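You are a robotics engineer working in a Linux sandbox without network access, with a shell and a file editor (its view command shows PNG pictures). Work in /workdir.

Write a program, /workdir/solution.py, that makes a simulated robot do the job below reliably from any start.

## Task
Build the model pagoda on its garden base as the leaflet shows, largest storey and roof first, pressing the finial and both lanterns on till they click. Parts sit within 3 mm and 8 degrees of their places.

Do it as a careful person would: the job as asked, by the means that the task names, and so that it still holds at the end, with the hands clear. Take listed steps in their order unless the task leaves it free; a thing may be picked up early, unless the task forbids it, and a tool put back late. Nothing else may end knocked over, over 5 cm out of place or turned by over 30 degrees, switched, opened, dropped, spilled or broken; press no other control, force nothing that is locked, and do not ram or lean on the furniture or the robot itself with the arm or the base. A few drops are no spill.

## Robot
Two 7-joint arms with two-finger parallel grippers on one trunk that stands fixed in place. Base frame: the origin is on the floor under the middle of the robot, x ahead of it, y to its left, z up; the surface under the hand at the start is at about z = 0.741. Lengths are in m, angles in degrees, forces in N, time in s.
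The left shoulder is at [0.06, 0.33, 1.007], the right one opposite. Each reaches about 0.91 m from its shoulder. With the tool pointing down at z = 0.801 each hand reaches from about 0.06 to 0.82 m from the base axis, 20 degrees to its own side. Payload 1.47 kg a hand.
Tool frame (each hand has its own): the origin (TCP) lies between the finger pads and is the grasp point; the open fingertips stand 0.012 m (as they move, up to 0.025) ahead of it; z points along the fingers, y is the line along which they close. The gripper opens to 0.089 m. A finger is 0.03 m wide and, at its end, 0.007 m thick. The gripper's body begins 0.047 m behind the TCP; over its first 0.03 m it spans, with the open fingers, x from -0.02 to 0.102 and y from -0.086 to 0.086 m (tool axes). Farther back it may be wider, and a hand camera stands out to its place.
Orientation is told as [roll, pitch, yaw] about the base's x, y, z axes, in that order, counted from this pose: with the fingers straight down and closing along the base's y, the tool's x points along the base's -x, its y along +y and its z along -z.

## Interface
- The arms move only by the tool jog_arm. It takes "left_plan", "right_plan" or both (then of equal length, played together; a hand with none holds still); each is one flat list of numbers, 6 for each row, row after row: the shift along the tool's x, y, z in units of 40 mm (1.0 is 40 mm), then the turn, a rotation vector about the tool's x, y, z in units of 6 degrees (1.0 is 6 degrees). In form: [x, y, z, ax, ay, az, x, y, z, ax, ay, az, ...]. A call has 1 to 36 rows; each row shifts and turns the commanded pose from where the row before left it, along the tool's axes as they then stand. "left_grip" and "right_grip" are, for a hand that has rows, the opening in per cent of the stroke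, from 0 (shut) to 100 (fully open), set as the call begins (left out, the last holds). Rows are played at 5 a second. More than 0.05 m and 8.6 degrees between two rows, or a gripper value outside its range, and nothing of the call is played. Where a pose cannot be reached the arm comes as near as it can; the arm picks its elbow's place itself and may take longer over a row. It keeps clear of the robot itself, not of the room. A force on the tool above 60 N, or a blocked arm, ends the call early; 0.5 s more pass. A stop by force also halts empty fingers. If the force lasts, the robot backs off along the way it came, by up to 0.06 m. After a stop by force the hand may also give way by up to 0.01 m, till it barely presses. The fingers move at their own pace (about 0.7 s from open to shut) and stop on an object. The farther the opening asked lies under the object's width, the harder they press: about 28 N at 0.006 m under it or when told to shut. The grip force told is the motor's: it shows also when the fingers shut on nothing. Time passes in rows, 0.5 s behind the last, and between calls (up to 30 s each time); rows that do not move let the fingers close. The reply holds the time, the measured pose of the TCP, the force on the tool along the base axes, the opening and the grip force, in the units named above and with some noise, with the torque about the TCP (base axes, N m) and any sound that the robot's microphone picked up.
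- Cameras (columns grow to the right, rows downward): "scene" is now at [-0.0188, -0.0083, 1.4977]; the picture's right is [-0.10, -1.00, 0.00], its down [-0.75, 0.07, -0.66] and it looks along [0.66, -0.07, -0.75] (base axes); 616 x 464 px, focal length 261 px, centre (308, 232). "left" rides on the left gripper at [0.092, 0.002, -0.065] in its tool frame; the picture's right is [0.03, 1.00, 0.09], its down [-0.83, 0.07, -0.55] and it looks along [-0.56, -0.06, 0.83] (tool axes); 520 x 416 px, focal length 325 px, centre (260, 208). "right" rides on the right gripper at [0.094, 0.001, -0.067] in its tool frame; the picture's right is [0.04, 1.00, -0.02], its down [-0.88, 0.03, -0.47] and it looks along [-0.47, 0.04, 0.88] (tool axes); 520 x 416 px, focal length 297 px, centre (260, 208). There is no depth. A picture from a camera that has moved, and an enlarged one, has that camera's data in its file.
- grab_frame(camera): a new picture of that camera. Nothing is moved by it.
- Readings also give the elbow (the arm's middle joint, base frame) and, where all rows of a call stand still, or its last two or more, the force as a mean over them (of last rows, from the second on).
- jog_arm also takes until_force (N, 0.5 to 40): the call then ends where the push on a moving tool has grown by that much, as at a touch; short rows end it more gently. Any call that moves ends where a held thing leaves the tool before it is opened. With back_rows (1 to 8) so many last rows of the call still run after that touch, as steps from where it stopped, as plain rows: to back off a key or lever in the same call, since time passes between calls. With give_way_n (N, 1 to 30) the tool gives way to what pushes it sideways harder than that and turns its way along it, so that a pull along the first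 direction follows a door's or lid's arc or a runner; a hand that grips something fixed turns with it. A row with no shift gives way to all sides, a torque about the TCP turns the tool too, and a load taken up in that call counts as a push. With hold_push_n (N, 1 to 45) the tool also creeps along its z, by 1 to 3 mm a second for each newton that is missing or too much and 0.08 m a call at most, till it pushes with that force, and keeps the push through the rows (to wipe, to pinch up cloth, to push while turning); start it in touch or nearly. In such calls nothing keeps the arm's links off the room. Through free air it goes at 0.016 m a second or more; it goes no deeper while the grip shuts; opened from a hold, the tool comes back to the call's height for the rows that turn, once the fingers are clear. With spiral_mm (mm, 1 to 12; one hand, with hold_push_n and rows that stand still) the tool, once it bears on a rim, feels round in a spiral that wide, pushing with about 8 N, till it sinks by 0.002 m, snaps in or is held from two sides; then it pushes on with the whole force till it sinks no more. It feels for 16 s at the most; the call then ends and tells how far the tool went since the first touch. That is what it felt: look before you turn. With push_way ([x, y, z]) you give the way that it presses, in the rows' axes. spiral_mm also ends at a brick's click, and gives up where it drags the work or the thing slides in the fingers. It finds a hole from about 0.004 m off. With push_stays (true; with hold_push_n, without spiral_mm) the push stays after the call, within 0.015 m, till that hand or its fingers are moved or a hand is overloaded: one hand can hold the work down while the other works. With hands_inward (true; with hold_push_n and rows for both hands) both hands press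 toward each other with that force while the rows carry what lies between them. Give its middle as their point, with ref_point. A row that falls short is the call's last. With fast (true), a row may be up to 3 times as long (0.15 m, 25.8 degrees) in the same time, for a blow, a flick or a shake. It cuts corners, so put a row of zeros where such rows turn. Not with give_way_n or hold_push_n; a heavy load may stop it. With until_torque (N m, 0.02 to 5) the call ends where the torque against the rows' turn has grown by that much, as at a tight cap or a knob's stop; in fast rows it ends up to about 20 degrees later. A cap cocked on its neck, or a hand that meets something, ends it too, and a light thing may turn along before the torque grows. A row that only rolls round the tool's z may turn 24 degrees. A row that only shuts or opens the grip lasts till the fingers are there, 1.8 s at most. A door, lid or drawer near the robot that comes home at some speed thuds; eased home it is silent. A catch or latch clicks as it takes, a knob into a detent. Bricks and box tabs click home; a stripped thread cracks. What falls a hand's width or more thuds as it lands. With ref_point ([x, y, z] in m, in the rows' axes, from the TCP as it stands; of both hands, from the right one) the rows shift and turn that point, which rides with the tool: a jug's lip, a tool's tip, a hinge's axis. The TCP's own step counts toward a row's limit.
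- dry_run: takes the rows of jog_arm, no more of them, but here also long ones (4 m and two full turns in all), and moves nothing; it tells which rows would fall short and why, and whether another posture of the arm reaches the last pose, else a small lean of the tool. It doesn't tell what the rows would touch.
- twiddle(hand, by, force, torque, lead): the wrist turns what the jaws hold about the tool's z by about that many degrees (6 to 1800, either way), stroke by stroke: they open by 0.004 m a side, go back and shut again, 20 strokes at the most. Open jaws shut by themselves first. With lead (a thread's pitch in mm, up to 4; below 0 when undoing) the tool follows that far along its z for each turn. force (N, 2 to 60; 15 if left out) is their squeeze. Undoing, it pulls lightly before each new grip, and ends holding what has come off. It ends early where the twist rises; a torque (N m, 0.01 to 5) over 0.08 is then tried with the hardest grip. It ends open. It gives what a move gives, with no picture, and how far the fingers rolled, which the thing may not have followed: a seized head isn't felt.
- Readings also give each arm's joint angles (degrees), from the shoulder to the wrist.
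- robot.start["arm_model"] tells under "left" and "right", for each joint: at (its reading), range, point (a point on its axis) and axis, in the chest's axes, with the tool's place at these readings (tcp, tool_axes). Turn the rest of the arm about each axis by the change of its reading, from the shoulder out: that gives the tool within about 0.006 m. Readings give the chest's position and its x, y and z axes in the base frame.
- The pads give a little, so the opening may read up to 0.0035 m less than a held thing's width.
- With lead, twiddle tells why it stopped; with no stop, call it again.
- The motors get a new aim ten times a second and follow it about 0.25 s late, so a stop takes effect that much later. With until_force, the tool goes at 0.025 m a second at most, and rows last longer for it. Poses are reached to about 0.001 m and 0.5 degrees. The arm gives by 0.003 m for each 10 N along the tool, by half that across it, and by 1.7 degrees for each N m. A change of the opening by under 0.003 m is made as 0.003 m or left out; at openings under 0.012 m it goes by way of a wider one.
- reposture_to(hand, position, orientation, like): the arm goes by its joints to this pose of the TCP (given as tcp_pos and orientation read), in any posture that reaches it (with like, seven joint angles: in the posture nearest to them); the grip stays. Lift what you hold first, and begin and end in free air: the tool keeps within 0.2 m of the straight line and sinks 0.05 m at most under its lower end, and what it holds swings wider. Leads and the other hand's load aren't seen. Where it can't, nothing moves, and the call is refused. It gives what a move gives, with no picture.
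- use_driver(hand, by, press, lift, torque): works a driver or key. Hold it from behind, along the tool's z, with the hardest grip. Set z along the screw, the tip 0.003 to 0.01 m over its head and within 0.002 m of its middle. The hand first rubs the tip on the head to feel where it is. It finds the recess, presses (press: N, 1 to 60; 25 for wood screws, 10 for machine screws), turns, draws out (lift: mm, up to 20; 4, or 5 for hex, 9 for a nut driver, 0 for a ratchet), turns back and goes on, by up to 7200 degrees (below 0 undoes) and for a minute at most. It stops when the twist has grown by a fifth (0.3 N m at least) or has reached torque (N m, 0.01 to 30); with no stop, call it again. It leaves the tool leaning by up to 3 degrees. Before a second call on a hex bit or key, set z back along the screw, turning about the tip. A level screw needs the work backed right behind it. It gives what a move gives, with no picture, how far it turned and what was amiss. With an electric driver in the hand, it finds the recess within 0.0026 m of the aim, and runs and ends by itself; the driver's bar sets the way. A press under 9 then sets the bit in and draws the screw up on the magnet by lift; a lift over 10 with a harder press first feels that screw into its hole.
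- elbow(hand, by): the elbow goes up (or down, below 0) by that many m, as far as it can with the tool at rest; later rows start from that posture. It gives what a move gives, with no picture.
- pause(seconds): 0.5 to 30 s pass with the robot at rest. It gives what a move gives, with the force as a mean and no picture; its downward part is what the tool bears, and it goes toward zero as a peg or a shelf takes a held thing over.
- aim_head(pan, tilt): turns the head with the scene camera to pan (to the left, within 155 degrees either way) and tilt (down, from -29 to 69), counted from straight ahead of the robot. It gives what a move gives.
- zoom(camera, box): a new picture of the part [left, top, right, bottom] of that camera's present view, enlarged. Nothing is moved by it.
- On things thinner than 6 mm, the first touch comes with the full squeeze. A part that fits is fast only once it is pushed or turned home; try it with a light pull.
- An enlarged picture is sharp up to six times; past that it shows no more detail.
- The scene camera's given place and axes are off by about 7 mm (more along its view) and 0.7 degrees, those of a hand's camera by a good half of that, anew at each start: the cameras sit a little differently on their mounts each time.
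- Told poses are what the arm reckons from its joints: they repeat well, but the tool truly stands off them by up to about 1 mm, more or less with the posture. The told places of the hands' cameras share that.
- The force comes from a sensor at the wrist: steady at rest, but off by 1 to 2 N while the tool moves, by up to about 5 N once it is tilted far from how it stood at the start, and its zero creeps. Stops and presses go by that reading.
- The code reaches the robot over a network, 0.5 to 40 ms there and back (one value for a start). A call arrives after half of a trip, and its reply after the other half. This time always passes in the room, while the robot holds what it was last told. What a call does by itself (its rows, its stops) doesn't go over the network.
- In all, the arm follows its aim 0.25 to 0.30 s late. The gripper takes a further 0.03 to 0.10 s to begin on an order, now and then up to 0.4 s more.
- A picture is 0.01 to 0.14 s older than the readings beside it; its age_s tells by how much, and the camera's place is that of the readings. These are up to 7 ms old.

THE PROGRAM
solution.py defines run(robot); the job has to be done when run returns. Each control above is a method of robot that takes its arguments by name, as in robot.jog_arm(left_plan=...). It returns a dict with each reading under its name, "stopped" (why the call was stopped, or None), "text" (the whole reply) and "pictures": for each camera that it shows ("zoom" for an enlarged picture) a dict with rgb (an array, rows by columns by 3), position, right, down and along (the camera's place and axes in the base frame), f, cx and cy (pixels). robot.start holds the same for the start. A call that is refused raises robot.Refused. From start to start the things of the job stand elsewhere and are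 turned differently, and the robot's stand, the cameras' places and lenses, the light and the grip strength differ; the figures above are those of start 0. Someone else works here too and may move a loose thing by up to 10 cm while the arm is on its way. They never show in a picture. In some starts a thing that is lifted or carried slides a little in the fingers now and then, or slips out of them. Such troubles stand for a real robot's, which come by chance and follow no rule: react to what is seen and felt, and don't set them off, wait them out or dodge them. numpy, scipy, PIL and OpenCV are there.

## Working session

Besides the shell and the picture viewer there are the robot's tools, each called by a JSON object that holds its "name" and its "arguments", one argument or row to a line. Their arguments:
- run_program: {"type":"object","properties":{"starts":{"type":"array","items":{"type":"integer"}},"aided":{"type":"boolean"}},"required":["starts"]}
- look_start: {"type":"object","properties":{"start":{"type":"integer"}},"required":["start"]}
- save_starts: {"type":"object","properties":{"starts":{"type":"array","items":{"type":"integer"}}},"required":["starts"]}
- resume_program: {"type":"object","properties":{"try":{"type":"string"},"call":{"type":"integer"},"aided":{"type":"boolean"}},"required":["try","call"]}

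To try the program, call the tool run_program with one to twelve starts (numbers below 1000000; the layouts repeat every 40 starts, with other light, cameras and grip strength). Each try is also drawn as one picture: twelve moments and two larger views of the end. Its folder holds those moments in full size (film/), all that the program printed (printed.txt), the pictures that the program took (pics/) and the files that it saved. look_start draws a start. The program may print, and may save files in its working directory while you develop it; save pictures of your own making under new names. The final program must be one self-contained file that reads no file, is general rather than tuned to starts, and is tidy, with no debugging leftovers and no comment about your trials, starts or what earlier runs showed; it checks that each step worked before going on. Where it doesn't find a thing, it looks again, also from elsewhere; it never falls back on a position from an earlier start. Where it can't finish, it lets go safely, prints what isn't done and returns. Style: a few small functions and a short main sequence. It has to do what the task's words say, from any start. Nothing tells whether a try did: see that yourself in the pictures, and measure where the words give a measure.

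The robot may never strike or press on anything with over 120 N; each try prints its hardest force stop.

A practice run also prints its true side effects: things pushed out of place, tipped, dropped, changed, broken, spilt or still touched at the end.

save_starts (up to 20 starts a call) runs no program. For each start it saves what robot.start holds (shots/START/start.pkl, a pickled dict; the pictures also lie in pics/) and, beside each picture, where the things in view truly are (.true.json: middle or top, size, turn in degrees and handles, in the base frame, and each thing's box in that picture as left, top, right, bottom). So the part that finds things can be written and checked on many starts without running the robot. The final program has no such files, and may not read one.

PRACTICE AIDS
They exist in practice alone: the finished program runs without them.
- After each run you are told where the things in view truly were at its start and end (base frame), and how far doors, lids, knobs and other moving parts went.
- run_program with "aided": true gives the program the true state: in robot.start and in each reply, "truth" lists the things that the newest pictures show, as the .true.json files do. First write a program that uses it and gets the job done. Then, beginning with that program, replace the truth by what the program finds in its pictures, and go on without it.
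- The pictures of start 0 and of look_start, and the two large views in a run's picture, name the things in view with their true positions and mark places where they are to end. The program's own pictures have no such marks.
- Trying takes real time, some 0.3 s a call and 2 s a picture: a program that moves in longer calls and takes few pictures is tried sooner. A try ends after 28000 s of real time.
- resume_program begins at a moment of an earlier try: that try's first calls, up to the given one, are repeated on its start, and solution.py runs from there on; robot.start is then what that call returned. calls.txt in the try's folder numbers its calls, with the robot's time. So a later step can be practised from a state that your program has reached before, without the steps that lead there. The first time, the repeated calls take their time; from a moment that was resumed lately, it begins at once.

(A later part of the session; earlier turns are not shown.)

{"name": "run_program", "arguments": {
  "starts": [164,165,166,167,168,169,170,171,172,173,174,175]
}}

```text
start 164: the program ran to its end; ended at 2241 s after 1736 calls; force stops 0; side effects: none; picture: runs/055_start164/film.png
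truly, at the start (base frame, m): pagoda storey middle [0.567, -0.214, 0.767], turned -166.0 degrees; pagoda roof middle [0.706, 0.127, 0.758], turned 92.0 degrees; pagoda storey middle [0.563, -0.123, 0.764], turned -14.0 degrees; pagoda roof middle [0.702, 0.255, 0.758], turned -88.0 degrees; pagoda storey middle [0.584, -0.39, 0.764], turned 150.0 degrees; pagoda roof middle [0.577, 0.299, 0.758], turned 84.0 degrees; pagoda storey middle [0.581, -0.315, 0.764], turned -22.0 degrees; pagoda roof middle [0.737, 0.358, 0.759], turned -105.0 degrees; pagoda storey middle [0.652, -0.15, 0.764], turned 153.0 degrees; pagoda roof middle [0.571, 0.171, 0.758], turned -124.0 degrees; heart pillar middle [0.731, -0.398, 0.88], turned -140.0 degrees; spire block middle [0.649, -0.202, 0.754], turned -65.0 degrees; ringed spire middle [0.675, -0.377, 0.767], turned -31.0 degrees; stone stair middle [0.757, -0.235, 0.755], turned -78.0 degrees; spire finial middle [0.757, -0.382, 0.755], turned 17.0 degrees; stone lantern middle [0.714, -0.214, 0.767], turned 173.0 degrees
truly, at the end (base frame, m): pagoda roof middle [0.687, -0.009, 0.816], turned 91.0 degrees; pagoda roof middle [0.687, -0.009, 0.853], turned -89.0 degrees; pagoda roof middle [0.688, -0.009, 0.89], turned 91.0 degrees; pagoda storey middle [0.687, -0.009, 0.908], turned 1.0 degrees; pagoda roof middle [0.688, -0.009, 0.928], turned -89.0 degrees; pagoda storey middle [0.687, -0.009, 0.945], turned -179.0 degrees; pagoda roof middle [0.687, -0.009, 0.965], turned -179.0 degrees; heart pillar middle [0.687, -0.009, 0.894], turned -104.0 degrees; spire block middle [0.638, -0.206, 0.754], turned -65.0 degrees; ringed spire middle [0.675, -0.377, 0.767], turned -31.0 degrees; stone stair middle [0.639, -0.009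, 0.764], turned -89.0 degrees; spire finial middle [0.758, -0.382, 0.755], turned 17.0 degrees; stone lantern middle [0.604, 0.038, 0.78], turned 179.0 degrees; stone lantern middle [0.606, -0.058, 0.78], turned -179.0 degrees; washers drawer middle [0.657, -0.713, 1.084], slid to 0.0 (shut 0.0, open 0.095); cells drawer middle [0.657, -0.713, 1.143], slid to 0.0 (shut 0.0, open 0.095)
truly, parts that move: right pencil drawer slides from 0 (shut) to 300 (open) mm: 0 at the start, 0 to 0 on the way, 0 at the end; calculator equals button slides from 0 (shut) to 2 (open) mm: -0 at the start, -0 to -0 on the way, -0 at the end; calculator zero button slides from 0 (shut) to 2 (open) mm: -0 at the start, -0 to -0 on the way, -0 at the end; washers drawer slides from 0 (shut) to 95 (open) mm: 0 at the start, 0 to 0 on the way, 0 at the end; cells drawer slides from 0 (shut) to 95 (open) mm: 0 at the start, 0 to 0 on the way, 0 at the end
Stopped, because the spire block does not go in. Not done: spire block, ringed spire, finial.

start 165: the program ran to its end; ended at 2027 s after 1637 calls; force stops 0; side effects: pg plinth on the floor; picture: runs/055_start165/film.png
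truly, at the start (base frame, m): pagoda storey middle [0.555, -0.25, 0.772], turned -68.0 degrees; pagoda roof middle [0.542, 0.405, 0.763], turned 107.0 degrees; pagoda storey middle [0.52, -0.043, 0.769], turned 100.0 degrees; pagoda roof middle [0.649, 0.244, 0.763], turned 71.0 degrees; pagoda storey middle [0.527, -0.1, 0.769], turned 96.0 degrees; pagoda roof middle [0.66, 0.357, 0.763], turned -13.0 degrees; pagoda storey middle [0.52, -0.184, 0.769], turned -47.0 degrees; pagoda roof middle [0.522, 0.267, 0.763], turned -180.0 degrees; pagoda storey middle [0.585, -0.027, 0.769], turned 109.0 degrees; pagoda roof middle [0.634, 0.481, 0.763], turned 155.0 degrees; heart pillar middle [0.678, -0.284, 0.883], turned -77.0 degrees; spire block middle [0.583, -0.084, 0.759], turned -144.0 degrees; ringed spire middle [0.491, -0.195, 0.772], turned -172.0 degrees; stone stair middle [0.692, -0.163, 0.76], turned 172.0 degrees; spire finial middle [0.635, -0.297, 0.76], turned -52.0 degrees; stone lantern middle [0.681, -0.099, 0.772], turned 115.0 degrees
truly, at the end (base frame, m): pagoda roof middle [0.639, 0.096, 0.82], turned 91.0 degrees; pagoda roof middle [0.639, 0.096, 0.856], turned 91.0 degrees; pagoda roof middle [0.639, 0.096, 0.893], turned -89.0 degrees; pagoda roof middle [0.64, 0.096, 0.929], turned -179.0 degrees; pagoda roof middle [0.64, 0.097, 0.966], turned -180.0 degrees; ringed spire middle [0.492, -0.195, 0.772], turned -172.0 degrees; stone stair middle [0.592, 0.096, 0.769], turned -89.0 degrees; stone lantern middle [0.558, 0.143, 0.785], turned 113.0 degrees; stone lantern middle [0.559, 0.049, 0.785], turned 6.0 degrees; washers drawer middle [0.602, -0.608, 1.089], slid to 0.0 (shut 0.0, open 0.095); cells drawer middle [0.602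, -0.608, 1.148], slid to 0.0 (shut 0.0, open 0.095); spares drawer middle [0.602, -0.608, 1.03], slid to 0.0 (shut 0.0, open 0.095); fuses drawer middle [0.731, -0.607, 1.089], slid to 0.0 (shut 0.0, open 0.095); coins drawer middle [0.731, -0.607, 1.148], slid to 0.0 (shut 0.0, open 0.095); corks drawer middle [0.731, -0.607, 1.03], slid to 0.0 (shut 0.0, open 0.095); clips drawer middle [0.731, -0.607, 1.207], slid to 0.0 (shut 0.0, open 0.095)
truly, parts that move: washers drawer slides from 0 (shut) to 95 (open) mm: 0 at the start, 0 to 0 on the way, 0 at the end; wind-up radio crank turns from 0 (shut) to 360 (open) degrees: -0 at the start, -0 to -0 on the way, -0 at the end; calculator clear button slides from 0 (shut) to 2 (open) mm: -0 at the start, -0 to -0 on the way, -0 at the end; spares drawer slides from 0 (shut) to 95 (open) mm: 0 at the start, 0 to 0 on the way, 0 at the end; right pencil drawer slides from 0 (shut) to 300 (open) mm: 57.9 at the start, 57.9 to 57.9 on the way, 57.9 at the end; wind-up radio mode switch slides from 0 (shut) to 16 (open) mm: 0 at the start, 0 to 0 on the way, 0 at the end; cells drawer slides from 0 (shut) to 95 (open) mm: 0 at the start, 0 to 0 on the way, 0 at the end; fuses drawer slides from 0 (shut) to 95 (open) mm: 0 at the start, 0 to 0 on the way, 0 at the end
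Stopped, because the spire block is not to be found. Not done: spire block, ringed spire, finial.

start 166: the program ran to its end; ended at 2179 s after 1611 calls; force stops 0; side effects: none; picture: runs/055_start166/film.png
truly, at the start (base frame, m): pagoda storey middle [0.475, -0.308, 0.759], turned 144.0 degrees; pagoda roof middle [0.645, 0.126, 0.749], turned -175.0 degrees; pagoda storey middle [0.508, -0.223, 0.755], turned 161.0 degrees; pagoda roof middle [0.64, 0.015, 0.749], turned 2.0 degrees; pagoda storey middle [0.464, -0.449, 0.755], turned -116.0 degrees; pagoda roof middle [0.489, 0.073, 0.749], turned -37.0 degrees; pagoda storey middle [0.47, -0.387, 0.755], turned -97.0 degrees; pagoda roof middle [0.523, 0.191, 0.749], turned 9.0 degrees; pagoda storey middle [0.57, -0.235, 0.755], turned 161.0 degrees; pagoda roof middle [0.656, 0.256, 0.749], turned 152.0 degrees; heart pillar middle [0.592, -0.509, 0.869], turned -68.0 degrees; spire block middle [0.551, -0.339, 0.745], turned 84.0 degrees; ringed spire middle [0.432, -0.497, 0.758], turned 137.0 degrees; stone stair middle [0.53, -0.496, 0.746], turned 118.0 degrees; spire finial middle [0.566, -0.434, 0.751], turned -44.0 degrees; stone lantern middle [0.605, -0.351, 0.758], turned -39.0 degrees
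truly, at the end (base frame, m): pagoda roof middle [0.608, -0.121, 0.806], turned 176.0 degrees; pagoda roof middle [0.608, -0.121, 0.842], turned -4.0 degrees; pagoda roof middle [0.608, -0.121, 0.879], turned -94.0 degrees; pagoda storey middle [0.608, -0.121, 0.895], turned -94.0 degrees; pagoda roof middle [0.608, -0.121, 0.915], turned -4.0 degrees; pagoda storey middle [0.608, -0.121, 0.932], turned -94.0 degrees; pagoda roof middle [0.608, -0.121, 0.951], turned 176.0 degrees; heart pillar middle [0.608, -0.12, 0.882], turned 71.0 degrees; spire block middle [0.608, -0.121, 0.958], turned 86.0 degrees; ringed spire middle [0.608, -0.12, 0.983], turned -147.0 degrees; stone stair middle [0.562, -0.117, 0.756], turned -94.0 degrees; spire finial middle [0.608, -0.12, 1.016], turned 7.0 degrees; stone lantern middle [0.531, -0.068, 0.771], turned -23.0 degrees; stone lantern middle [0.525, -0.162, 0.771], turned 119.0 degrees; wind-up radio crank middle [0.667, 0.463, 0.831], turned to -0.0 degrees (shut 0.0, open 360.0); bunch of keys middle [0.562, 0.444, 0.735], turned 24.0 degrees
truly, parts that move: wind-up radio crank turns from 0 (shut) to 360 (open) degrees: -0 at the start, -0 to -0 on the way, -0 at the end; washers drawer slides from 0 (shut) to 95 (open) mm: 0 at the start, 0 to 0 on the way, 0 at the end; wind-up radio mode switch slides from 0 (shut) to 16 (open) mm: 0 at the start, 0 to 0 on the way, 0 at the end; spares drawer slides from 0 (shut) to 95 (open) mm: 0 at the start, 0 to 0 on the way, 0 at the end; fuses drawer slides from 0 (shut) to 95 (open) mm: 0 at the start, 0 to 0 on the way, 0 at the end; corks drawer slides from 0 (shut) to 95 (open) mm: 0 at the start, 0 to 0 on the way, 0 at the end; calculator clear button slides from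 0 (shut) to 2 (open) mm: -0 at the start, -0 to -0 on the way, -0 at the end; calculator zero button slides from 0 (shut) to 2 (open) mm: -0 at the start, -0 to -0 on the way, -0 at the end

start 167: the program ran to its end; ended at 1342 s after 1064 calls; force stops 0; side effects: none; picture: runs/055_start167/film.png
truly, at the start (base frame, m): pagoda storey middle [0.517, -0.23, 0.769], turned -77.0 degrees; pagoda roof middle [0.679, 0.217, 0.76], turned -88.0 degrees; pagoda storey middle [0.521, -0.155, 0.766], turned 68.0 degrees; pagoda roof middle [0.567, 0.269, 0.76], turned 84.0 degrees; pagoda storey middle [0.558, -0.396, 0.766], turned -105.0 degrees; pagoda roof middle [0.566, 0.144, 0.76], turned 171.0 degrees; pagoda storey middle [0.494, -0.297, 0.766], turned 42.0 degrees; pagoda roof middle [0.729, 0.392, 0.758], turned 12.0 degrees; pagoda storey middle [0.604, -0.183, 0.766], turned 118.0 degrees; pagoda roof middle [0.655, 0.089, 0.76], turned -114.0 degrees; heart pillar middle [0.619, -0.413, 0.879], turned -33.0 degrees; spire block middle [0.569, -0.217, 0.756], turned 93.0 degrees; ringed spire middle [0.581, -0.481, 0.762], turned -113.0 degrees; stone stair middle [0.658, -0.201, 0.757], turned -142.0 degrees; spire finial middle [0.653, -0.483, 0.749], turned 113.0 degrees; stone lantern middle [0.662, -0.271, 0.769], turned 20.0 degrees
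truly, at the end (base frame, m): pagoda roof middle [0.642, -0.037, 0.816], turned -94.0 degrees; pagoda roof middle [0.643, -0.038, 0.852], turned 86.0 degrees; pagoda roof middle [0.643, -0.037, 0.889], turned 86.0 degrees; pagoda roof middle [0.643, -0.037, 0.925], turned 176.0 degrees; pagoda storey middle [0.643, -0.037, 0.942], turned 86.0 degrees; pagoda roof middle [0.643, -0.038, 0.961], turned -94.0 degrees; spire block middle [0.643, -0.037, 0.968], turned 85.0 degrees; ringed spire middle [0.643, -0.038, 0.992], turned -87.0 degrees; stone stair middle [0.595, -0.035, 0.766], turned -94.0 degrees; spire finial middle [0.643, -0.038, 1.025], turned -55.0 degrees; stone lantern middle [0.566, 0.015, 0.782], turned 51.0 degrees; stone lantern middle [0.559, -0.078, 0.782], turned -41.0 degrees; washers drawer middle [0.544, -0.737, 1.087], slid to 0.0 (shut 0.0, open 0.095); cells drawer middle [0.544, -0.737, 1.146], slid to 0.0 (shut 0.0, open 0.095); spares drawer middle [0.544, -0.737, 1.028], slid to 0.0 (shut 0.0, open 0.095); wind-up radio crank middle [0.707, 0.477, 0.842], turned to -0.0 degrees (shut 0.0, open 360.0)
truly, parts that move: washers drawer slides from 0 (shut) to 95 (open) mm: 0 at the start, 0 to 0 on the way, 0 at the end; cells drawer slides from 0 (shut) to 95 (open) mm: 0 at the start, 0 to 0 on the way, 0 at the end; spares drawer slides from 0 (shut) to 95 (open) mm: 0 at the start, 0 to 0 on the way, 0 at the end; wind-up radio crank turns from 0 (shut) to 360 (open) degrees: -0 at the start, -0 to -0 on the way, -0 at the end

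start 168: the program ran to its end; ended at 1911 s after 1414 calls; force stops 0; side effects: none; picture: runs/055_start168/film.png
truly, at the start (base frame, m): pagoda storey middle [0.512, -0.244, 0.772], turned -20.0 degrees; pagoda roof middle [0.677, 0.216, 0.763], turned 98.0 degrees; pagoda storey middle [0.498, -0.393, 0.768], turned 159.0 degrees; pagoda roof middle [0.55, 0.297, 0.763], turned -36.0 degrees; pagoda storey middle [0.547, -0.152, 0.768], turned 164.0 degrees; pagoda roof middle [0.687, 0.086, 0.763], turned 103.0 degrees; pagoda storey middle [0.527, -0.308, 0.768], turned -8.0 degrees; pagoda roof middle [0.553, 0.138, 0.763], turned 77.0 degrees; pagoda storey middle [0.599, -0.166, 0.768], turned -134.0 degrees; pagoda roof middle [0.7, 0.332, 0.763], turned -163.0 degrees; heart pillar middle [0.657, -0.436, 0.884], turned -19.0 degrees; spire block middle [0.591, -0.221, 0.758], turned 18.0 degrees; ringed spire middle [0.668, -0.153, 0.772], turned 31.0 degrees; stone stair middle [0.619, -0.439, 0.759], turned 116.0 degrees; stone lantern middle [0.658, -0.256, 0.771], turned -159.0 degrees; stone lantern middle [0.646, -0.37, 0.762], turned 21.0 degrees
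truly, at the end (base frame, m): pagoda roof middle [0.651, -0.044, 0.82], turned 85.0 degrees; pagoda roof middle [0.652, -0.044, 0.857], turned -5.0 degrees; pagoda roof middle [0.652, -0.044, 0.894], turned 85.0 degrees; pagoda roof middle [0.652, -0.045, 0.932], turned -5.0 degrees; pagoda storey middle [0.652, -0.044, 0.949], turned -95.0 degrees; pagoda roof middle [0.652, -0.044, 0.969], turned 175.0 degrees; spire block middle [0.652, -0.044, 0.976], turned -6.0 degrees; ringed spire middle [0.652, -0.044, 1.001], turned 31.0 degrees; stone stair middle [0.604, -0.041, 0.769], turned -95.0 degrees; spire finial middle [0.652, -0.045, 1.035], turned -21.0 degrees; stone lantern middle [0.574, 0.009, 0.785], turned -155.0 degrees; stone lantern middle [0.566, -0.086, 0.785], turned 179.0 degrees; spares drawer middle [0.551, -0.744, 1.029], slid to 0.0 (shut 0.0, open 0.095)
truly, parts that move: washers drawer slides from 0 (shut) to 95 (open) mm: 0 at the start, 0 to 0 on the way, 0 at the end; cells drawer slides from 0 (shut) to 95 (open) mm: 0 at the start, 0 to 0 on the way, 0 at the end; spares drawer slides from 0 (shut) to 95 (open) mm: 0 at the start, 0 to 0 on the way, 0 at the end; top desk drawer slides from 0 (shut) to 364 (open) mm: 0 at the start, 0 to 0 on the way, 0 at the end; right pencil drawer slides from 0 (shut) to 300 (open) mm: 0 at the start, 0 to 0 on the way, 0 at the end; wind-up radio crank turns from 0 (shut) to 360 (open) degrees: -0 at the start, -0 to -0 on the way, -0 at the end; calculator plus button slides from 0 (shut) to 2 (open) mm: -0 at the start, -0 to -0 on the way, -0 at the end; calculator equals button slides from 0 (shut) to 2 (open) mm: -0 at the start, -0 to -0 on the way, -0 at the end

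start 169: the program ran to its end; ended at 1793 s after 1367 calls; force stops 0; side effects: none; picture: runs/055_start169/film.png
truly, at the start (base frame, m): pagoda storey middle [0.493, -0.207, 0.776], turned 42.0 degrees; pagoda roof middle [0.629, 0.173, 0.766], turned -4.0 degrees; pagoda storey middle [0.47, -0.288, 0.772], turned -165.0 degrees; pagoda roof middle [0.508, 0.126, 0.766], turned -87.0 degrees; pagoda storey middle [0.52, -0.474, 0.772], turned -76.0 degrees; pagoda roof middle [0.51, 0.259, 0.766], turned 93.0 degrees; pagoda storey middle [0.475, -0.356, 0.772], turned -146.0 degrees; pagoda roof middle [0.631, 0.053, 0.766], turned -29.0 degrees; pagoda storey middle [0.563, -0.197, 0.772], turned 45.0 degrees; pagoda roof middle [0.658, 0.367, 0.763], turned 98.0 degrees; heart pillar middle [0.63, -0.469, 0.888], turned -106.0 degrees; spire block middle [0.573, -0.258, 0.762], turned -42.0 degrees; ringed spire middle [0.427, -0.492, 0.768], turned 142.0 degrees; stone stair middle [0.615, -0.519, 0.759], turned -115.0 degrees; spire finial middle [0.648, -0.513, 0.755], turned -99.0 degrees; stone lantern middle [0.655, -0.289, 0.775], turned -22.0 degrees
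truly, at the end (base frame, m): pagoda roof middle [0.604, -0.081, 0.824], turned -1.0 degrees; pagoda roof middle [0.604, -0.081, 0.861], turned -91.0 degrees; pagoda roof middle [0.604, -0.081, 0.898], turned 89.0 degrees; pagoda roof middle [0.604, -0.082, 0.935], turned -91.0 degrees; pagoda storey middle [0.604, -0.082, 0.953], turned 89.0 degrees; pagoda roof middle [0.603, -0.082, 0.972], turned -91.0 degrees; spire block middle [0.604, -0.083, 0.98], turned -92.0 degrees; ringed spire middle [0.604, -0.082, 1.005], turned -172.0 degrees; stone stair middle [0.557, -0.079, 0.773], turned -92.0 degrees; spire finial middle [0.604, -0.082, 1.038], turned -110.0 degrees; stone lantern middle [0.524, -0.031, 0.789], turned -13.0 degrees; stone lantern middle [0.521, -0.126, 0.789], turned -128.0 degrees; wind-up radio crank middle [0.63, 0.474, 0.848], turned to -0.0 degrees (shut 0.0, open 360.0); bunch of keys middle [0.519, 0.457, 0.752], turned -25.0 degrees; wind-up radio middle [0.629, 0.506, 0.791], turned -88.0 degrees; spares drawer middle [0.543, -0.784, 1.033], slid to 0.0 (shut 0.0, open 0.095)
truly, parts that move: wind-up radio crank turns from 0 (shut) to 360 (open) degrees: -0 at the start, -0 to -0 on the way, -0 at the end; calculator minus button slides from 0 (shut) to 2 (open) mm: -0 at the start, -0 to -0 on the way, -0 at the end; calculator times button slides from 0 (shut) to 2 (open) mm: -0 at the start, -0 to -0 on the way, -0 at the end; calculator plus button slides from 0 (shut) to 2 (open) mm: -0 at the start, -0 to -0 on the way, -0 at the end; wind-up radio mode switch slides from 0 (shut) to 16 (open) mm: 0 at the start, 0 to 0 on the way, 0 at the end; calculator clear button slides from 0 (shut) to 2 (open) mm: -0 at the start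, -0 to -0 on the way, -0 at the end; calculator one button slides from 0 (shut) to 2 (open) mm: -0 at the start, -0 to -0 on the way, -0 at the end; calculator zero button slides from 0 (shut) to 2 (open) mm: -0 at the start, -0 to -0 on the way, -0 at the end

start 170: the program ran to its end; ended at 1505 s after 1178 calls; force stops 0; side effects: none; picture: runs/055_start170/film.png
truly, at the start (base frame, m): pagoda storey middle [0.576, -0.215, 0.776], turned 110.0 degrees; pagoda roof middle [0.695, 0.243, 0.767], turned -173.0 degrees; pagoda storey middle [0.607, -0.401, 0.773], turned 22.0 degrees; pagoda roof middle [0.697, 0.114, 0.767], turned -89.0 degrees; pagoda storey middle [0.597, -0.141, 0.773], turned -40.0 degrees; pagoda roof middle [0.575, 0.263, 0.767], turned -96.0 degrees; pagoda storey middle [0.583, -0.299, 0.773], turned 17.0 degrees; pagoda roof middle [0.579, 0.151, 0.767], turned 156.0 degrees; pagoda storey middle [0.649, -0.159, 0.773], turned -100.0 degrees; pagoda roof middle [0.735, 0.355, 0.767], turned -99.0 degrees; heart pillar middle [0.743, -0.41, 0.889], turned 60.0 degrees; spire block middle [0.684, -0.208, 0.763], turned -168.0 degrees; ringed spire middle [0.531, -0.19, 0.769], turned -77.0 degrees; stone stair middle [0.671, -0.402, 0.764], turned -172.0 degrees; spire finial middle [0.654, -0.369, 0.769], turned -167.0 degrees; stone lantern middle [0.738, -0.265, 0.776], turned -146.0 degrees
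truly, at the end (base frame, m): pagoda roof middle [0.692, -0.025, 0.824], turned -178.0 degrees; pagoda roof middle [0.692, -0.025, 0.861], turned -88.0 degrees; pagoda roof middle [0.692, -0.025, 0.899], turned -88.0 degrees; pagoda storey middle [0.693, -0.024, 0.916], turned 2.0 degrees; pagoda roof middle [0.693, -0.024, 0.936], turned 92.0 degrees; pagoda storey middle [0.693, -0.024, 0.953], turned -88.0 degrees; pagoda roof middle [0.693, -0.023, 0.973], turned -88.0 degrees; spire block middle [0.693, -0.023, 0.98], turned -178.0 degrees; ringed spire middle [0.693, -0.023, 1.005], turned -68.0 degrees; stone stair middle [0.645, -0.027, 0.773], turned -88.0 degrees; spire finial middle [0.693, -0.024, 1.038], turned -111.0 degrees; stone lantern middle [0.612, -0.076, 0.789], turned -106.0 degrees; stone lantern middle [0.608, 0.02, 0.789], turned -124.0 degrees; bunch of keys middle [0.565, 0.548, 0.753], turned -10.0 degrees; wind-up radio crank middle [0.694, 0.553, 0.848], turned to -0.0 degrees (shut 0.0, open 360.0)
truly, parts that move: right pencil drawer slides from 0 (shut) to 300 (open) mm: 32.3 at the start, 32.3 to 32.3 on the way, 32.3 at the end; left pencil drawer slides from 0 (shut) to 300 (open) mm: 33.6 at the start, 33.6 to 33.6 on the way, 33.6 at the end; wind-up radio crank turns from 0 (shut) to 360 (open) degrees: -0 at the start, -0 to -0 on the way, -0 at the end; calculator plus button slides from 0 (shut) to 2 (open) mm: -0 at the start, -0 to -0 on the way, -0 at the end; calculator equals button slides from 0 (shut) to 2 (open) mm: -0 at the start, -0 to -0 on the way, -0 at the end; washers drawer slides from 0 (shut) to 95 (open) mm: 0 at the start, 0 to 0 on the way, 0 at the end; spares drawer slides from 0 (shut) to 95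 (open) mm: 0 at the start, 0 to 0 on the way, 0 at the end; fuses drawer slides from 0 (shut) to 95 (open) mm: 0 at the start, 0 to 0 on the way, 0 at the end

start 171: the program ran to its end; ended at 1716 s after 1255 calls; force stops 0; side effects: none; picture: runs/055_start171/film.png
truly, at the start (base frame, m): pagoda storey middle [0.544, -0.361, 0.763], turned -151.0 degrees; pagoda roof middle [0.576, 0.234, 0.754], turned 92.0 degrees; pagoda storey middle [0.481, -0.214, 0.76], turned 114.0 degrees; pagoda roof middle [0.585, 0.118, 0.754], turned 89.0 degrees; pagoda storey middle [0.494, -0.123, 0.76], turned -70.0 degrees; pagoda roof middle [0.464, 0.282, 0.754], turned 67.0 degrees; pagoda storey middle [0.503, -0.303, 0.76], turned 142.0 degrees; pagoda roof middle [0.573, 0.34, 0.754], turned -179.0 degrees; pagoda storey middle [0.548, -0.116, 0.76], turned -177.0 degrees; pagoda roof middle [0.477, 0.167, 0.754], turned 102.0 degrees; heart pillar middle [0.655, -0.382, 0.872], turned -96.0 degrees; spire block middle [0.577, -0.181, 0.75], turned 175.0 degrees; ringed spire middle [0.476, -0.391, 0.763], turned -75.0 degrees; stone stair middle [0.657, -0.226, 0.751], turned 157.0 degrees; spire finial middle [0.628, -0.369, 0.751], turned 4.0 degrees; stone lantern middle [0.61, -0.226, 0.753], turned 163.0 degrees
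truly, at the end (base frame, m): pagoda roof middle [0.587, -0.011, 0.809], turned 95.0 degrees; pagoda roof middle [0.587, -0.01, 0.845], turned 95.0 degrees; pagoda roof middle [0.587, -0.01, 0.881], turned 95.0 degrees; pagoda roof middle [0.588, -0.01, 0.917], turned -175.0 degrees; pagoda storey middle [0.587, -0.01, 0.934], turned -175.0 degrees; pagoda roof middle [0.588, -0.01, 0.953], turned 95.0 degrees; spire block middle [0.588, -0.01, 0.96], turned -174.0 degrees; ringed spire middle [0.588, -0.009, 0.984], turned -32.0 degrees; stone stair middle [0.541, -0.015, 0.76], turned -85.0 degrees; spire finial middle [0.588, -0.009, 1.017], turned -153.0 degrees; stone lantern middle [0.504, 0.028, 0.775], turned -170.0 degrees; stone lantern middle [0.512, -0.064, 0.775], turned -137.0 degrees; wind-up radio crank middle [0.567, 0.5, 0.836], turned to -0.0 degrees (shut 0.0, open 360.0); bunch of keys middle [0.43, 0.51, 0.74], turned 10.0 degrees; wind-up radio middle [0.563, 0.532, 0.779], turned -83.0 degrees
truly, parts that move: left pencil drawer slides from 0 (shut) to 300 (open) mm: 49.8 at the start, 49.8 to 49.8 on the way, 49.8 at the end; right pencil drawer slides from 0 (shut) to 300 (open) mm: 50.6 at the start, 50.6 to 50.6 on the way, 50.6 at the end; wind-up radio crank turns from 0 (shut) to 360 (open) degrees: -0 at the start, -0 to -0 on the way, -0 at the end; calculator zero button slides from 0 (shut) to 2 (open) mm: -0 at the start, -0 to -0 on the way, -0 at the end; washers drawer slides from 0 (shut) to 95 (open) mm: 0 at the start, 0 to 0 on the way, 0 at the end; cells drawer slides from 0 (shut) to 95 (open) mm: 0 at the start, 0 to 0 on the way, 0 at the end; calculator two button slides from 0 (shut) to 2 (open) mm: -0 at the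 start, -0 to -0 on the way, -0 at the end; calculator equals button slides from 0 (shut) to 2 (open) mm: -0 at the start, -0 to -0 on the way, -0 at the end

start 172: the program ran to its end; ended at 1685 s after 1348 calls; force stops 0; side effects: none; picture: runs/055_start172/film.png
truly, at the start (base frame, m): pagoda storey middle [0.524, -0.292, 0.765], turned 0.0 degrees; pagoda roof middle [0.697, 0.147, 0.755], turned 81.0 degrees; pagoda storey middle [0.499, -0.47, 0.761], turned 73.0 degrees; pagoda roof middle [0.592, 0.225, 0.755], turned -2.0 degrees; pagoda storey middle [0.522, -0.224, 0.761], turned 102.0 degrees; pagoda roof middle [0.575, 0.087, 0.755], turned -92.0 degrees; pagoda storey middle [0.502, -0.376, 0.761], turned 74.0 degrees; pagoda roof middle [0.688, 0.018, 0.755], turned 130.0 degrees; pagoda storey middle [0.597, -0.236, 0.761], turned 80.0 degrees; pagoda roof middle [0.714, 0.273, 0.755], turned 107.0 degrees; heart pillar middle [0.625, -0.525, 0.878], turned -50.0 degrees; spire block middle [0.617, -0.298, 0.751], turned -156.0 degrees; ringed spire middle [0.541, -0.531, 0.765], turned 53.0 degrees; stone stair middle [0.576, -0.477, 0.752], turned 40.0 degrees; spire finial middle [0.702, -0.528, 0.744], turned 2.0 degrees; stone lantern middle [0.658, -0.346, 0.764], turned 108.0 degrees
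truly, at the end (base frame, m): pagoda roof middle [0.659, -0.119, 0.813], turned 84.0 degrees; pagoda roof middle [0.66, -0.119, 0.851], turned -7.0 degrees; pagoda roof middle [0.66, -0.12, 0.888], turned -97.0 degrees; pagoda storey middle [0.66, -0.119, 0.905], turned 83.0 degrees; pagoda roof middle [0.66, -0.12, 0.926], turned 83.0 degrees; pagoda storey middle [0.66, -0.12, 0.943], turned 83.0 degrees; pagoda roof middle [0.66, -0.12, 0.963], turned 83.0 degrees; spire block middle [0.66, -0.119, 0.97], turned -8.0 degrees; ringed spire middle [0.66, -0.12, 0.995], turned 120.0 degrees; stone stair middle [0.612, -0.113, 0.762], turned -97.0 degrees; spire finial middle [0.66, -0.12, 1.029], turned -95.0 degrees; stone lantern middle [0.583, -0.061, 0.778], turned 133.0 degrees; stone lantern middle [0.572, -0.157, 0.778], turned -163.0 degrees; washers drawer middle [0.535, -0.813, 1.081], slid to 0.0 (shut 0.0, open 0.095)
truly, parts that move: wind-up radio crank turns from 0 (shut) to 360 (open) degrees: -0 at the start, -0 to -0 on the way, -0 at the end; washers drawer slides from 0 (shut) to 95 (open) mm: 0 at the start, 0 to 0 on the way, 0 at the end; wind-up radio mode switch slides from 0 (shut) to 16 (open) mm: 0 at the start, 0 to 0 on the way, 0 at the end; spares drawer slides from 0 (shut) to 95 (open) mm: 0 at the start, 0 to 0 on the way, 0 at the end; cells drawer slides from 0 (shut) to 95 (open) mm: 0 at the start, 0 to 0 on the way, 0 at the end; right pencil drawer slides from 0 (shut) to 300 (open) mm: 0 at the start, 0 to 0 on the way, 0 at the end; calculator plus button slides from 0 (shut) to 2 (open) mm: -0 at the start, -0 to -0 on the way, -0 at the end; calculator equals button slides from 0 (shut) to 2 (open) mm: -0 at the start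, -0 to -0 on the way, -0 at the end

start 173: the program ran to its end; ended at 1938 s after 1464 calls; force stops 0; side effects: none; picture: runs/055_start173/film.png
truly, at the start (base frame, m): pagoda storey middle [0.475, -0.326, 0.771], turned 101.0 degrees; pagoda roof middle [0.664, 0.12, 0.762], turned 180.0 degrees; pagoda storey middle [0.518, -0.231, 0.768], turned 11.0 degrees; pagoda roof middle [0.655, 0.003, 0.762], turned 175.0 degrees; pagoda storey middle [0.474, -0.457, 0.768], turned 164.0 degrees; pagoda roof middle [0.547, 0.072, 0.762], turned 82.0 degrees; pagoda storey middle [0.483, -0.395, 0.768], turned 97.0 degrees; pagoda roof middle [0.555, 0.179, 0.762], turned 74.0 degrees; pagoda storey middle [0.576, -0.246, 0.768], turned 8.0 degrees; pagoda roof middle [0.688, 0.264, 0.762], turned 30.0 degrees; heart pillar middle [0.611, -0.505, 0.881], turned -15.0 degrees; spire block middle [0.553, -0.288, 0.758], turned 65.0 degrees; ringed spire middle [0.539, -0.46, 0.771], turned 27.0 degrees; stone stair middle [0.663, -0.302, 0.759], turned 71.0 degrees; spire finial middle [0.551, -0.498, 0.759], turned -122.0 degrees; stone lantern middle [0.609, -0.336, 0.771], turned 26.0 degrees
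truly, at the end (base frame, m): pagoda roof middle [0.618, -0.125, 0.818], turned 174.0 degrees; pagoda roof middle [0.618, -0.125, 0.855], turned 174.0 degrees; pagoda roof middle [0.618, -0.125, 0.891], turned -6.0 degrees; pagoda roof middle [0.618, -0.126, 0.927], turned -6.0 degrees; pagoda storey middle [0.618, -0.126, 0.944], turned -6.0 degrees; pagoda roof middle [0.619, -0.125, 0.964], turned -6.0 degrees; heart pillar middle [0.604, -0.496, 0.881], turned -23.0 degrees; spire block middle [0.553, -0.288, 0.758], turned 65.0 degrees; ringed spire middle [0.538, -0.46, 0.771], turned 27.0 degrees; stone stair middle [0.571, -0.119, 0.768], turned -96.0 degrees; spire finial middle [0.551, -0.498, 0.759], turned -122.0 degrees; stone lantern middle [0.543, -0.069, 0.784], turned 37.0 degrees; stone lantern middle [0.533, -0.162, 0.784], turned 33.0 degrees; bunch of keys middle [0.584, 0.475, 0.748], turned 2.0 degrees; wind-up radio crank middle [0.71, 0.377, 0.844], turned to -0.0 degrees (shut 0.0, open 360.0); washers drawer middle [0.497, -0.82, 1.088], slid to 0.0 (shut 0.0, open 0.095)
truly, parts that move: wind-up radio crank turns from 0 (shut) to 360 (open) degrees: -0 at the start, -0 to -0 on the way, -0 at the end; washers drawer slides from 0 (shut) to 95 (open) mm: 0 at the start, 0 to 0 on the way, 0 at the end; corks drawer slides from 0 (shut) to 95 (open) mm: 0 at the start, 0 to 0 on the way, 0 at the end; fuses drawer slides from 0 (shut) to 95 (open) mm: -0 at the start, -0 to -0 on the way, -0 at the end; calculator plus button slides from 0 (shut) to 2 (open) mm: -0 at the start, -0 to -0 on the way, -0 at the end; calculator clear button slides from 0 (shut) to 2 (open) mm: -0 at the start, -0 to -0 on the way, -0 at the end; calculator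 zero button slides from 0 (shut) to 2 (open) mm: -0 at the start, -0 to -0 on the way, -0 at the end; calculator equals button slides from 0 (shut) to 2 (open) mm: -0 at the start, -0 to -0 on the way, -0 at the end
Stopped, because the pillar is no longer where it was. Not done: pillar, spire block, ringed spire, finial.

start 174: the program ran to its end; ended at 1517 s after 1224 calls; force stops 0; side effects: none; picture: runs/055_start174/film.png
truly, at the start (base frame, m): pagoda storey middle [0.57, -0.292, 0.776], turned -86.0 degrees; pagoda roof middle [0.703, 0.151, 0.767], turned 79.0 degrees; pagoda storey middle [0.567, -0.215, 0.773], turned 44.0 degrees; pagoda roof middle [0.674, 0.034, 0.767], turned 81.0 degrees; pagoda storey middle [0.555, -0.454, 0.773], turned -86.0 degrees; pagoda roof middle [0.595, 0.211, 0.767], turned -180.0 degrees; pagoda storey middle [0.562, -0.375, 0.773], turned 77.0 degrees; pagoda roof middle [0.549, 0.091, 0.767], turned -37.0 degrees; pagoda storey middle [0.636, -0.247, 0.773], turned -116.0 degrees; pagoda roof middle [0.684, 0.268, 0.767], turned -78.0 degrees; heart pillar middle [0.692, -0.493, 0.888], turned -93.0 degrees; spire block middle [0.652, -0.294, 0.763], turned -164.0 degrees; ringed spire middle [0.675, -0.213, 0.776], turned -174.0 degrees; stone stair middle [0.539, -0.136, 0.764], turned 107.0 degrees; spire finial middle [0.718, -0.55, 0.756], turned -157.0 degrees; stone lantern middle [0.693, -0.329, 0.775], turned -96.0 degrees
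truly, at the end (base frame, m): pagoda roof middle [0.676, -0.106, 0.824], turned 87.0 degrees; pagoda roof middle [0.676, -0.106, 0.861], turned 87.0 degrees; pagoda roof middle [0.676, -0.106, 0.898], turned 177.0 degrees; pagoda storey middle [0.676, -0.106, 0.915], turned 87.0 degrees; pagoda roof middle [0.677, -0.106, 0.935], turned -93.0 degrees; pagoda storey middle [0.677, -0.107, 0.952], turned -3.0 degrees; pagoda roof middle [0.677, -0.107, 0.971], turned -93.0 degrees; spire block middle [0.677, -0.106, 0.979], turned 177.0 degrees; ringed spire middle [0.677, -0.106, 1.003], turned 179.0 degrees; stone stair middle [0.63, -0.103, 0.773], turned -93.0 degrees; spire finial middle [0.677, -0.106, 1.037], turned 138.0 degrees; stone lantern middle [0.599, -0.055, 0.789], turned -71.0 degrees; stone lantern middle [0.594, -0.15, 0.789], turned 168.0 degrees; bunch of keys middle [0.583, 0.423, 0.753], turned -23.0 degrees; wind-up radio crank middle [0.718, 0.385, 0.848], turned to -0.0 degrees (shut 0.0, open 360.0)
truly, parts that move: wind-up radio crank turns from 0 (shut) to 360 (open) degrees: -0 at the start, -0 to -0 on the way, -0 at the end; right pencil drawer slides from 0 (shut) to 300 (open) mm: 0 at the start, 0 to 0 on the way, 0 at the end; calculator plus button slides from 0 (shut) to 2 (open) mm: -0 at the start, -0 to -0 on the way, -0 at the end; calculator minus button slides from 0 (shut) to 2 (open) mm: -0 at the start, -0 to -0 on the way, -0 at the end; calculator equals button slides from 0 (shut) to 2 (open) mm: -0 at the start, -0 to -0 on the way, -0 at the end; wind-up radio mode switch slides from 0 (shut) to 16 (open) mm: 0 at the start, 0 to 0 on the way, 0 at the end; calculator clear button slides from 0 (shut) to 2 (open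) mm: -0 at the start, -0 to -0 on the way, -0 at the end; calculator zero button slides from 0 (shut) to 2 (open) mm: -0 at the start, -0 to -0 on the way, -0 at the end

start 175: the program ran to its end; ended at 1652 s after 1239 calls; force stops 0; side effects: none; picture: runs/055_start175/film.png
truly, at the start (base frame, m): pagoda storey middle [0.463, -0.338, 0.772], turned -102.0 degrees; pagoda roof middle [0.648, 0.092, 0.762], turned 84.0 degrees; pagoda storey middle [0.457, -0.507, 0.768], turned -172.0 degrees; pagoda roof middle [0.542, 0.168, 0.762], turned 81.0 degrees; pagoda storey middle [0.503, -0.271, 0.768], turned 68.0 degrees; pagoda roof middle [0.699, 0.204, 0.762], turned -99.0 degrees; pagoda storey middle [0.462, -0.403, 0.768], turned -86.0 degrees; pagoda roof middle [0.626, -0.028, 0.762], turned -110.0 degrees; pagoda storey middle [0.56, -0.266, 0.768], turned 73.0 degrees; pagoda roof middle [0.524, 0.031, 0.762], turned 37.0 degrees; heart pillar middle [0.579, -0.535, 0.884], turned 82.0 degrees; spire block middle [0.53, -0.357, 0.758], turned 75.0 degrees; ringed spire middle [0.444, -0.28, 0.772], turned -174.0 degrees; stone stair middle [0.539, -0.559, 0.759], turned 42.0 degrees; spire finial middle [0.515, -0.473, 0.764], turned -150.0 degrees; stone lantern middle [0.637, -0.384, 0.771], turned 65.0 degrees
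truly, at the end (base frame, m): pagoda roof middle [0.611, -0.162, 0.82], turned 84.0 degrees; pagoda roof middle [0.612, -0.162, 0.857], turned -6.0 degrees; pagoda roof middle [0.612, -0.163, 0.894], turned -96.0 degrees; pagoda roof middle [0.612, -0.162, 0.931], turned 173.0 degrees; pagoda storey middle [0.613, -0.162, 0.948], turned 174.0 degrees; pagoda roof middle [0.613, -0.162, 0.968], turned -6.0 degrees; spire block middle [0.613, -0.163, 0.975], turned 82.0 degrees; ringed spire middle [0.614, -0.163, 1.0], turned 154.0 degrees; stone stair middle [0.564, -0.156, 0.769], turned -97.0 degrees; spire finial middle [0.613, -0.163, 1.034], turned -149.0 degrees; stone lantern middle [0.536, -0.105, 0.785], turned 92.0 degrees; stone lantern middle [0.525, -0.2, 0.785], turned 148.0 degrees; bunch of keys middle [0.581, 0.417, 0.748], turned 18.0 degrees; wind-up radio crank middle [0.688, 0.328, 0.844], turned to -0.0 degrees (shut 0.0, open 360.0); folded glasses middle [0.459, -0.627, 0.765], turned -5.0 degrees
truly, parts that move: wind-up radio crank turns from 0 (shut) to 360 (open) degrees: -0 at the start, -0 to -0 on the way, -0 at the end
```

```bash
cd /workdir && cat /tmp/m.py && ls runs/055_start164 && ls runs/055_start164/pics | wc -l && tail -5 runs/055_start164/calls.txt && cat seq.py && cmp solution.py bak/final_16.py && echo same
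```

```text
import glob,cv2,numpy as np,re,os
ims=[]
for d in sorted(glob.glob('runs/050_start*')):
    P=sorted(glob.glob(d+'/pics/*.png'),key=lambda p:int(os.path.basename(p).split('_')[0]))
    k=max(i for i,p in enumerate(P) if 'scene' in p)
    im=cv2.imread(P[k+1]); h,w=im.shape[:2]
    sc=cv2.imread(P[k])
    import json
    J=json.load(open(P[k][:-4]+'.json')); Z=json.load(open(P[k+1][:-4]+'.json'))
    im=im[:,w//2-130:w//2+130].copy(); cv2.putText(im,d[-3:],(5,20),0,.7,(0,255,255),2); ims.append(im)
    print(d,[os.path.basename(p).split('_')[0] for p in P if 'scene' in p])
cv2.imwrite('pics/end050.png',np.vstack([np.hstack(ims[:6]),np.hstack(ims[6:])]))
# roofs 1-5, block, spire, finial, stair, lanterns: x,y,z,yaw
T={140:"580 -108 811 89;580 -108 848 89;580 -108 884 179;580 -108 921 89;581 -107 957 -91;580 -107 964 1;581 -107 988 0;580 -107 1021 0;534 -107 761 -91;501 -59 777 0;499 -153 777 0",
141:"639 54 812 94;639 54 850 -86;639 55 887 -86;639 55 925 -176;639 55 963 4;639 55 970 4;638 55 995 0;638 55 1029 0;591 52 760 -85;552 98 776 0;560 1 776 0",
142:"635 25 812 93;635 25 850 -177;635 25 889 93;635 25 927 3;634 25 966 3;634 26 973 3;633 26 999 0;634 25 1034 0;585 23 759 -87;547 71 775 0;553 -28 775 0",
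143:"688 39 824 -173;688 39 861 -83;689 39 898 97;689 39 935 -173;689 39 972 97;689 39 979 6;689 39 1004 0;688 39 1037 0;641 34 773 -84;603 77 789 0;614 -17 789 0",
144:"647 57 817 179;647 56 853 -1;647 57 889 -1;647 57 924 180;647 57 960 0;647 57 967 90;648 57 991 0;647 57 1024 0;601 56 768 -91;569 103 783 0;567 11 783 0",
145:"663 -152 821 83;663 -152 857 -7;663 -153 893 -7;663 -152 929 82;663 -152 965 -7;663 -152 972 83;663 -152 996 0;663 -152 1029 0;618 -147 771 -97;590 -96 787 0;579 -189 787 0",
146:"713 -153 814 84;713 -153 852 -6;713 -154 890 -6;713 -154 928 -96;713 -154 965 -6;713 -153 973 174;713 -153 998 0;712 -153 1032 0;664 -149 762 -95;635 -97 778 0;625 -194 778 0",
147:"581 86 810 96;581 86 848 -84;581 87 886 6;581 87 925 6;581 87 963 -174;581 87 970 -84;581 87 996 0;581 87 1030 0;534 81 757 -85;494 127 774 0;503 29 774 0",
148:"635 -13 810 86;635 -14 848 86;636 -14 886 -94;635 -14 924 -4;636 -14 962 -94;636 -14 969 -94;636 -15 995 0;636 -14 1029 0;587 -11 758 -94;555 41 774 0;549 -57 774 0",
149:"630 88 807 91;630 87 845 -88;630 88 882 92;630 87 920 -88;630 87 958 2;631 87 965 -88;631 87 990 0;631 87 1024 0;581 86 756 -88;546 134 772 0;548 37 772 0",
150:"615 7 823 88;615 7 859 178;615 7 895 178;615 7 931 178;615 6 967 178;615 6 974 -2;616 6 998 0;616 6 1030 0;569 8 773 -92;537 56 788 0;534 -37 788 0",
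151:"672 -3 811 97;673 -4 849 7;674 -4 887 97;674 -4 925 -173;674 -3 963 97;674 -3 971 7;674 -3 996 0;674 -3 1030 0;625 -9 759 -83;584 36 775 0;596 -61 775 0"}
for s,t in T.items():
    A=np.array([r.split() for r in t.split(';')],float); L,R=A[9,:2],A[10,:2]
    k=(A[4,2]-A[0,2])/148; y=(L-R)/np.linalg.norm(L-R); x=np.array([y[1],-y[0]]); c=(L+R)/2+x*81.5*k; yaw=np.degrees(np.arctan2(x[1],x[0]))
    print(s,'scale %.3f/%.3f'%(k,np.linalg.norm(L-R)/96),'tower off %.1f'%np.linalg.norm(A[:8,:2]-c,axis=1).max(),'stair %.1f'%np.linalg.norm(A[8,:2]-c+x*47.3*k),'yaw %.1f'%np.abs((A[[0,1,2,3,4,5,8],3]-yaw+45)%90-45).max(),'z',np.round(np.r_[A[0,2]-A[9,2],np.diff(A[:8,2]),A[9,2]-A[8,2]]/k,1))
calls.txt
film
film.png
pics
printed.txt
solution.py
1128
1732 2234.3 s jog_arm
1733 2235.4 s jog_arm
1734 2236.8 s jog_arm
1735 2239.2 s reposture_to
1736 2241.4 s reposture_to
import glob,cv2,numpy as np,os,sys
# seq.py RUN            -> list whole pictures;  seq.py RUN n n n -> montage
d='/workdir/runs/'+sys.argv[1]; num=lambda p:int(os.path.basename(p).split('_')[0])
P=sorted(glob.glob(d+'/pics/*.png'),key=num)
if len(sys.argv)<=3:
    a=int(sys.argv[2]) if len(sys.argv)>2 else 0
    print(' '.join(os.path.basename(p)[:-4].replace('_left','L').replace('_right','R').replace('_scene','S') for p in P if 'zoom' not in p and num(p)>=a))
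else:
    W=int(os.environ.get('W',380)); C=int(os.environ.get('C',4)); r=[]
    for n in map(int,sys.argv[2:]):
        im=cv2.resize(cv2.imread([p for p in P if num(p)==n][0]),(W,W*4//5),interpolation=cv2.INTER_AREA); cv2.putText(im,str(n),(3,16),0,.6,(0,255,255),2); r.append(im)
    r+=[r[0]*0]*(-len(r)%C); cv2.imwrite('/workdir/pics/%s.png'%os.environ.get('O','m'),np.vstack([np.hstack(r[i:i+C]) for i in range(0,len(r),C)]))
same
```

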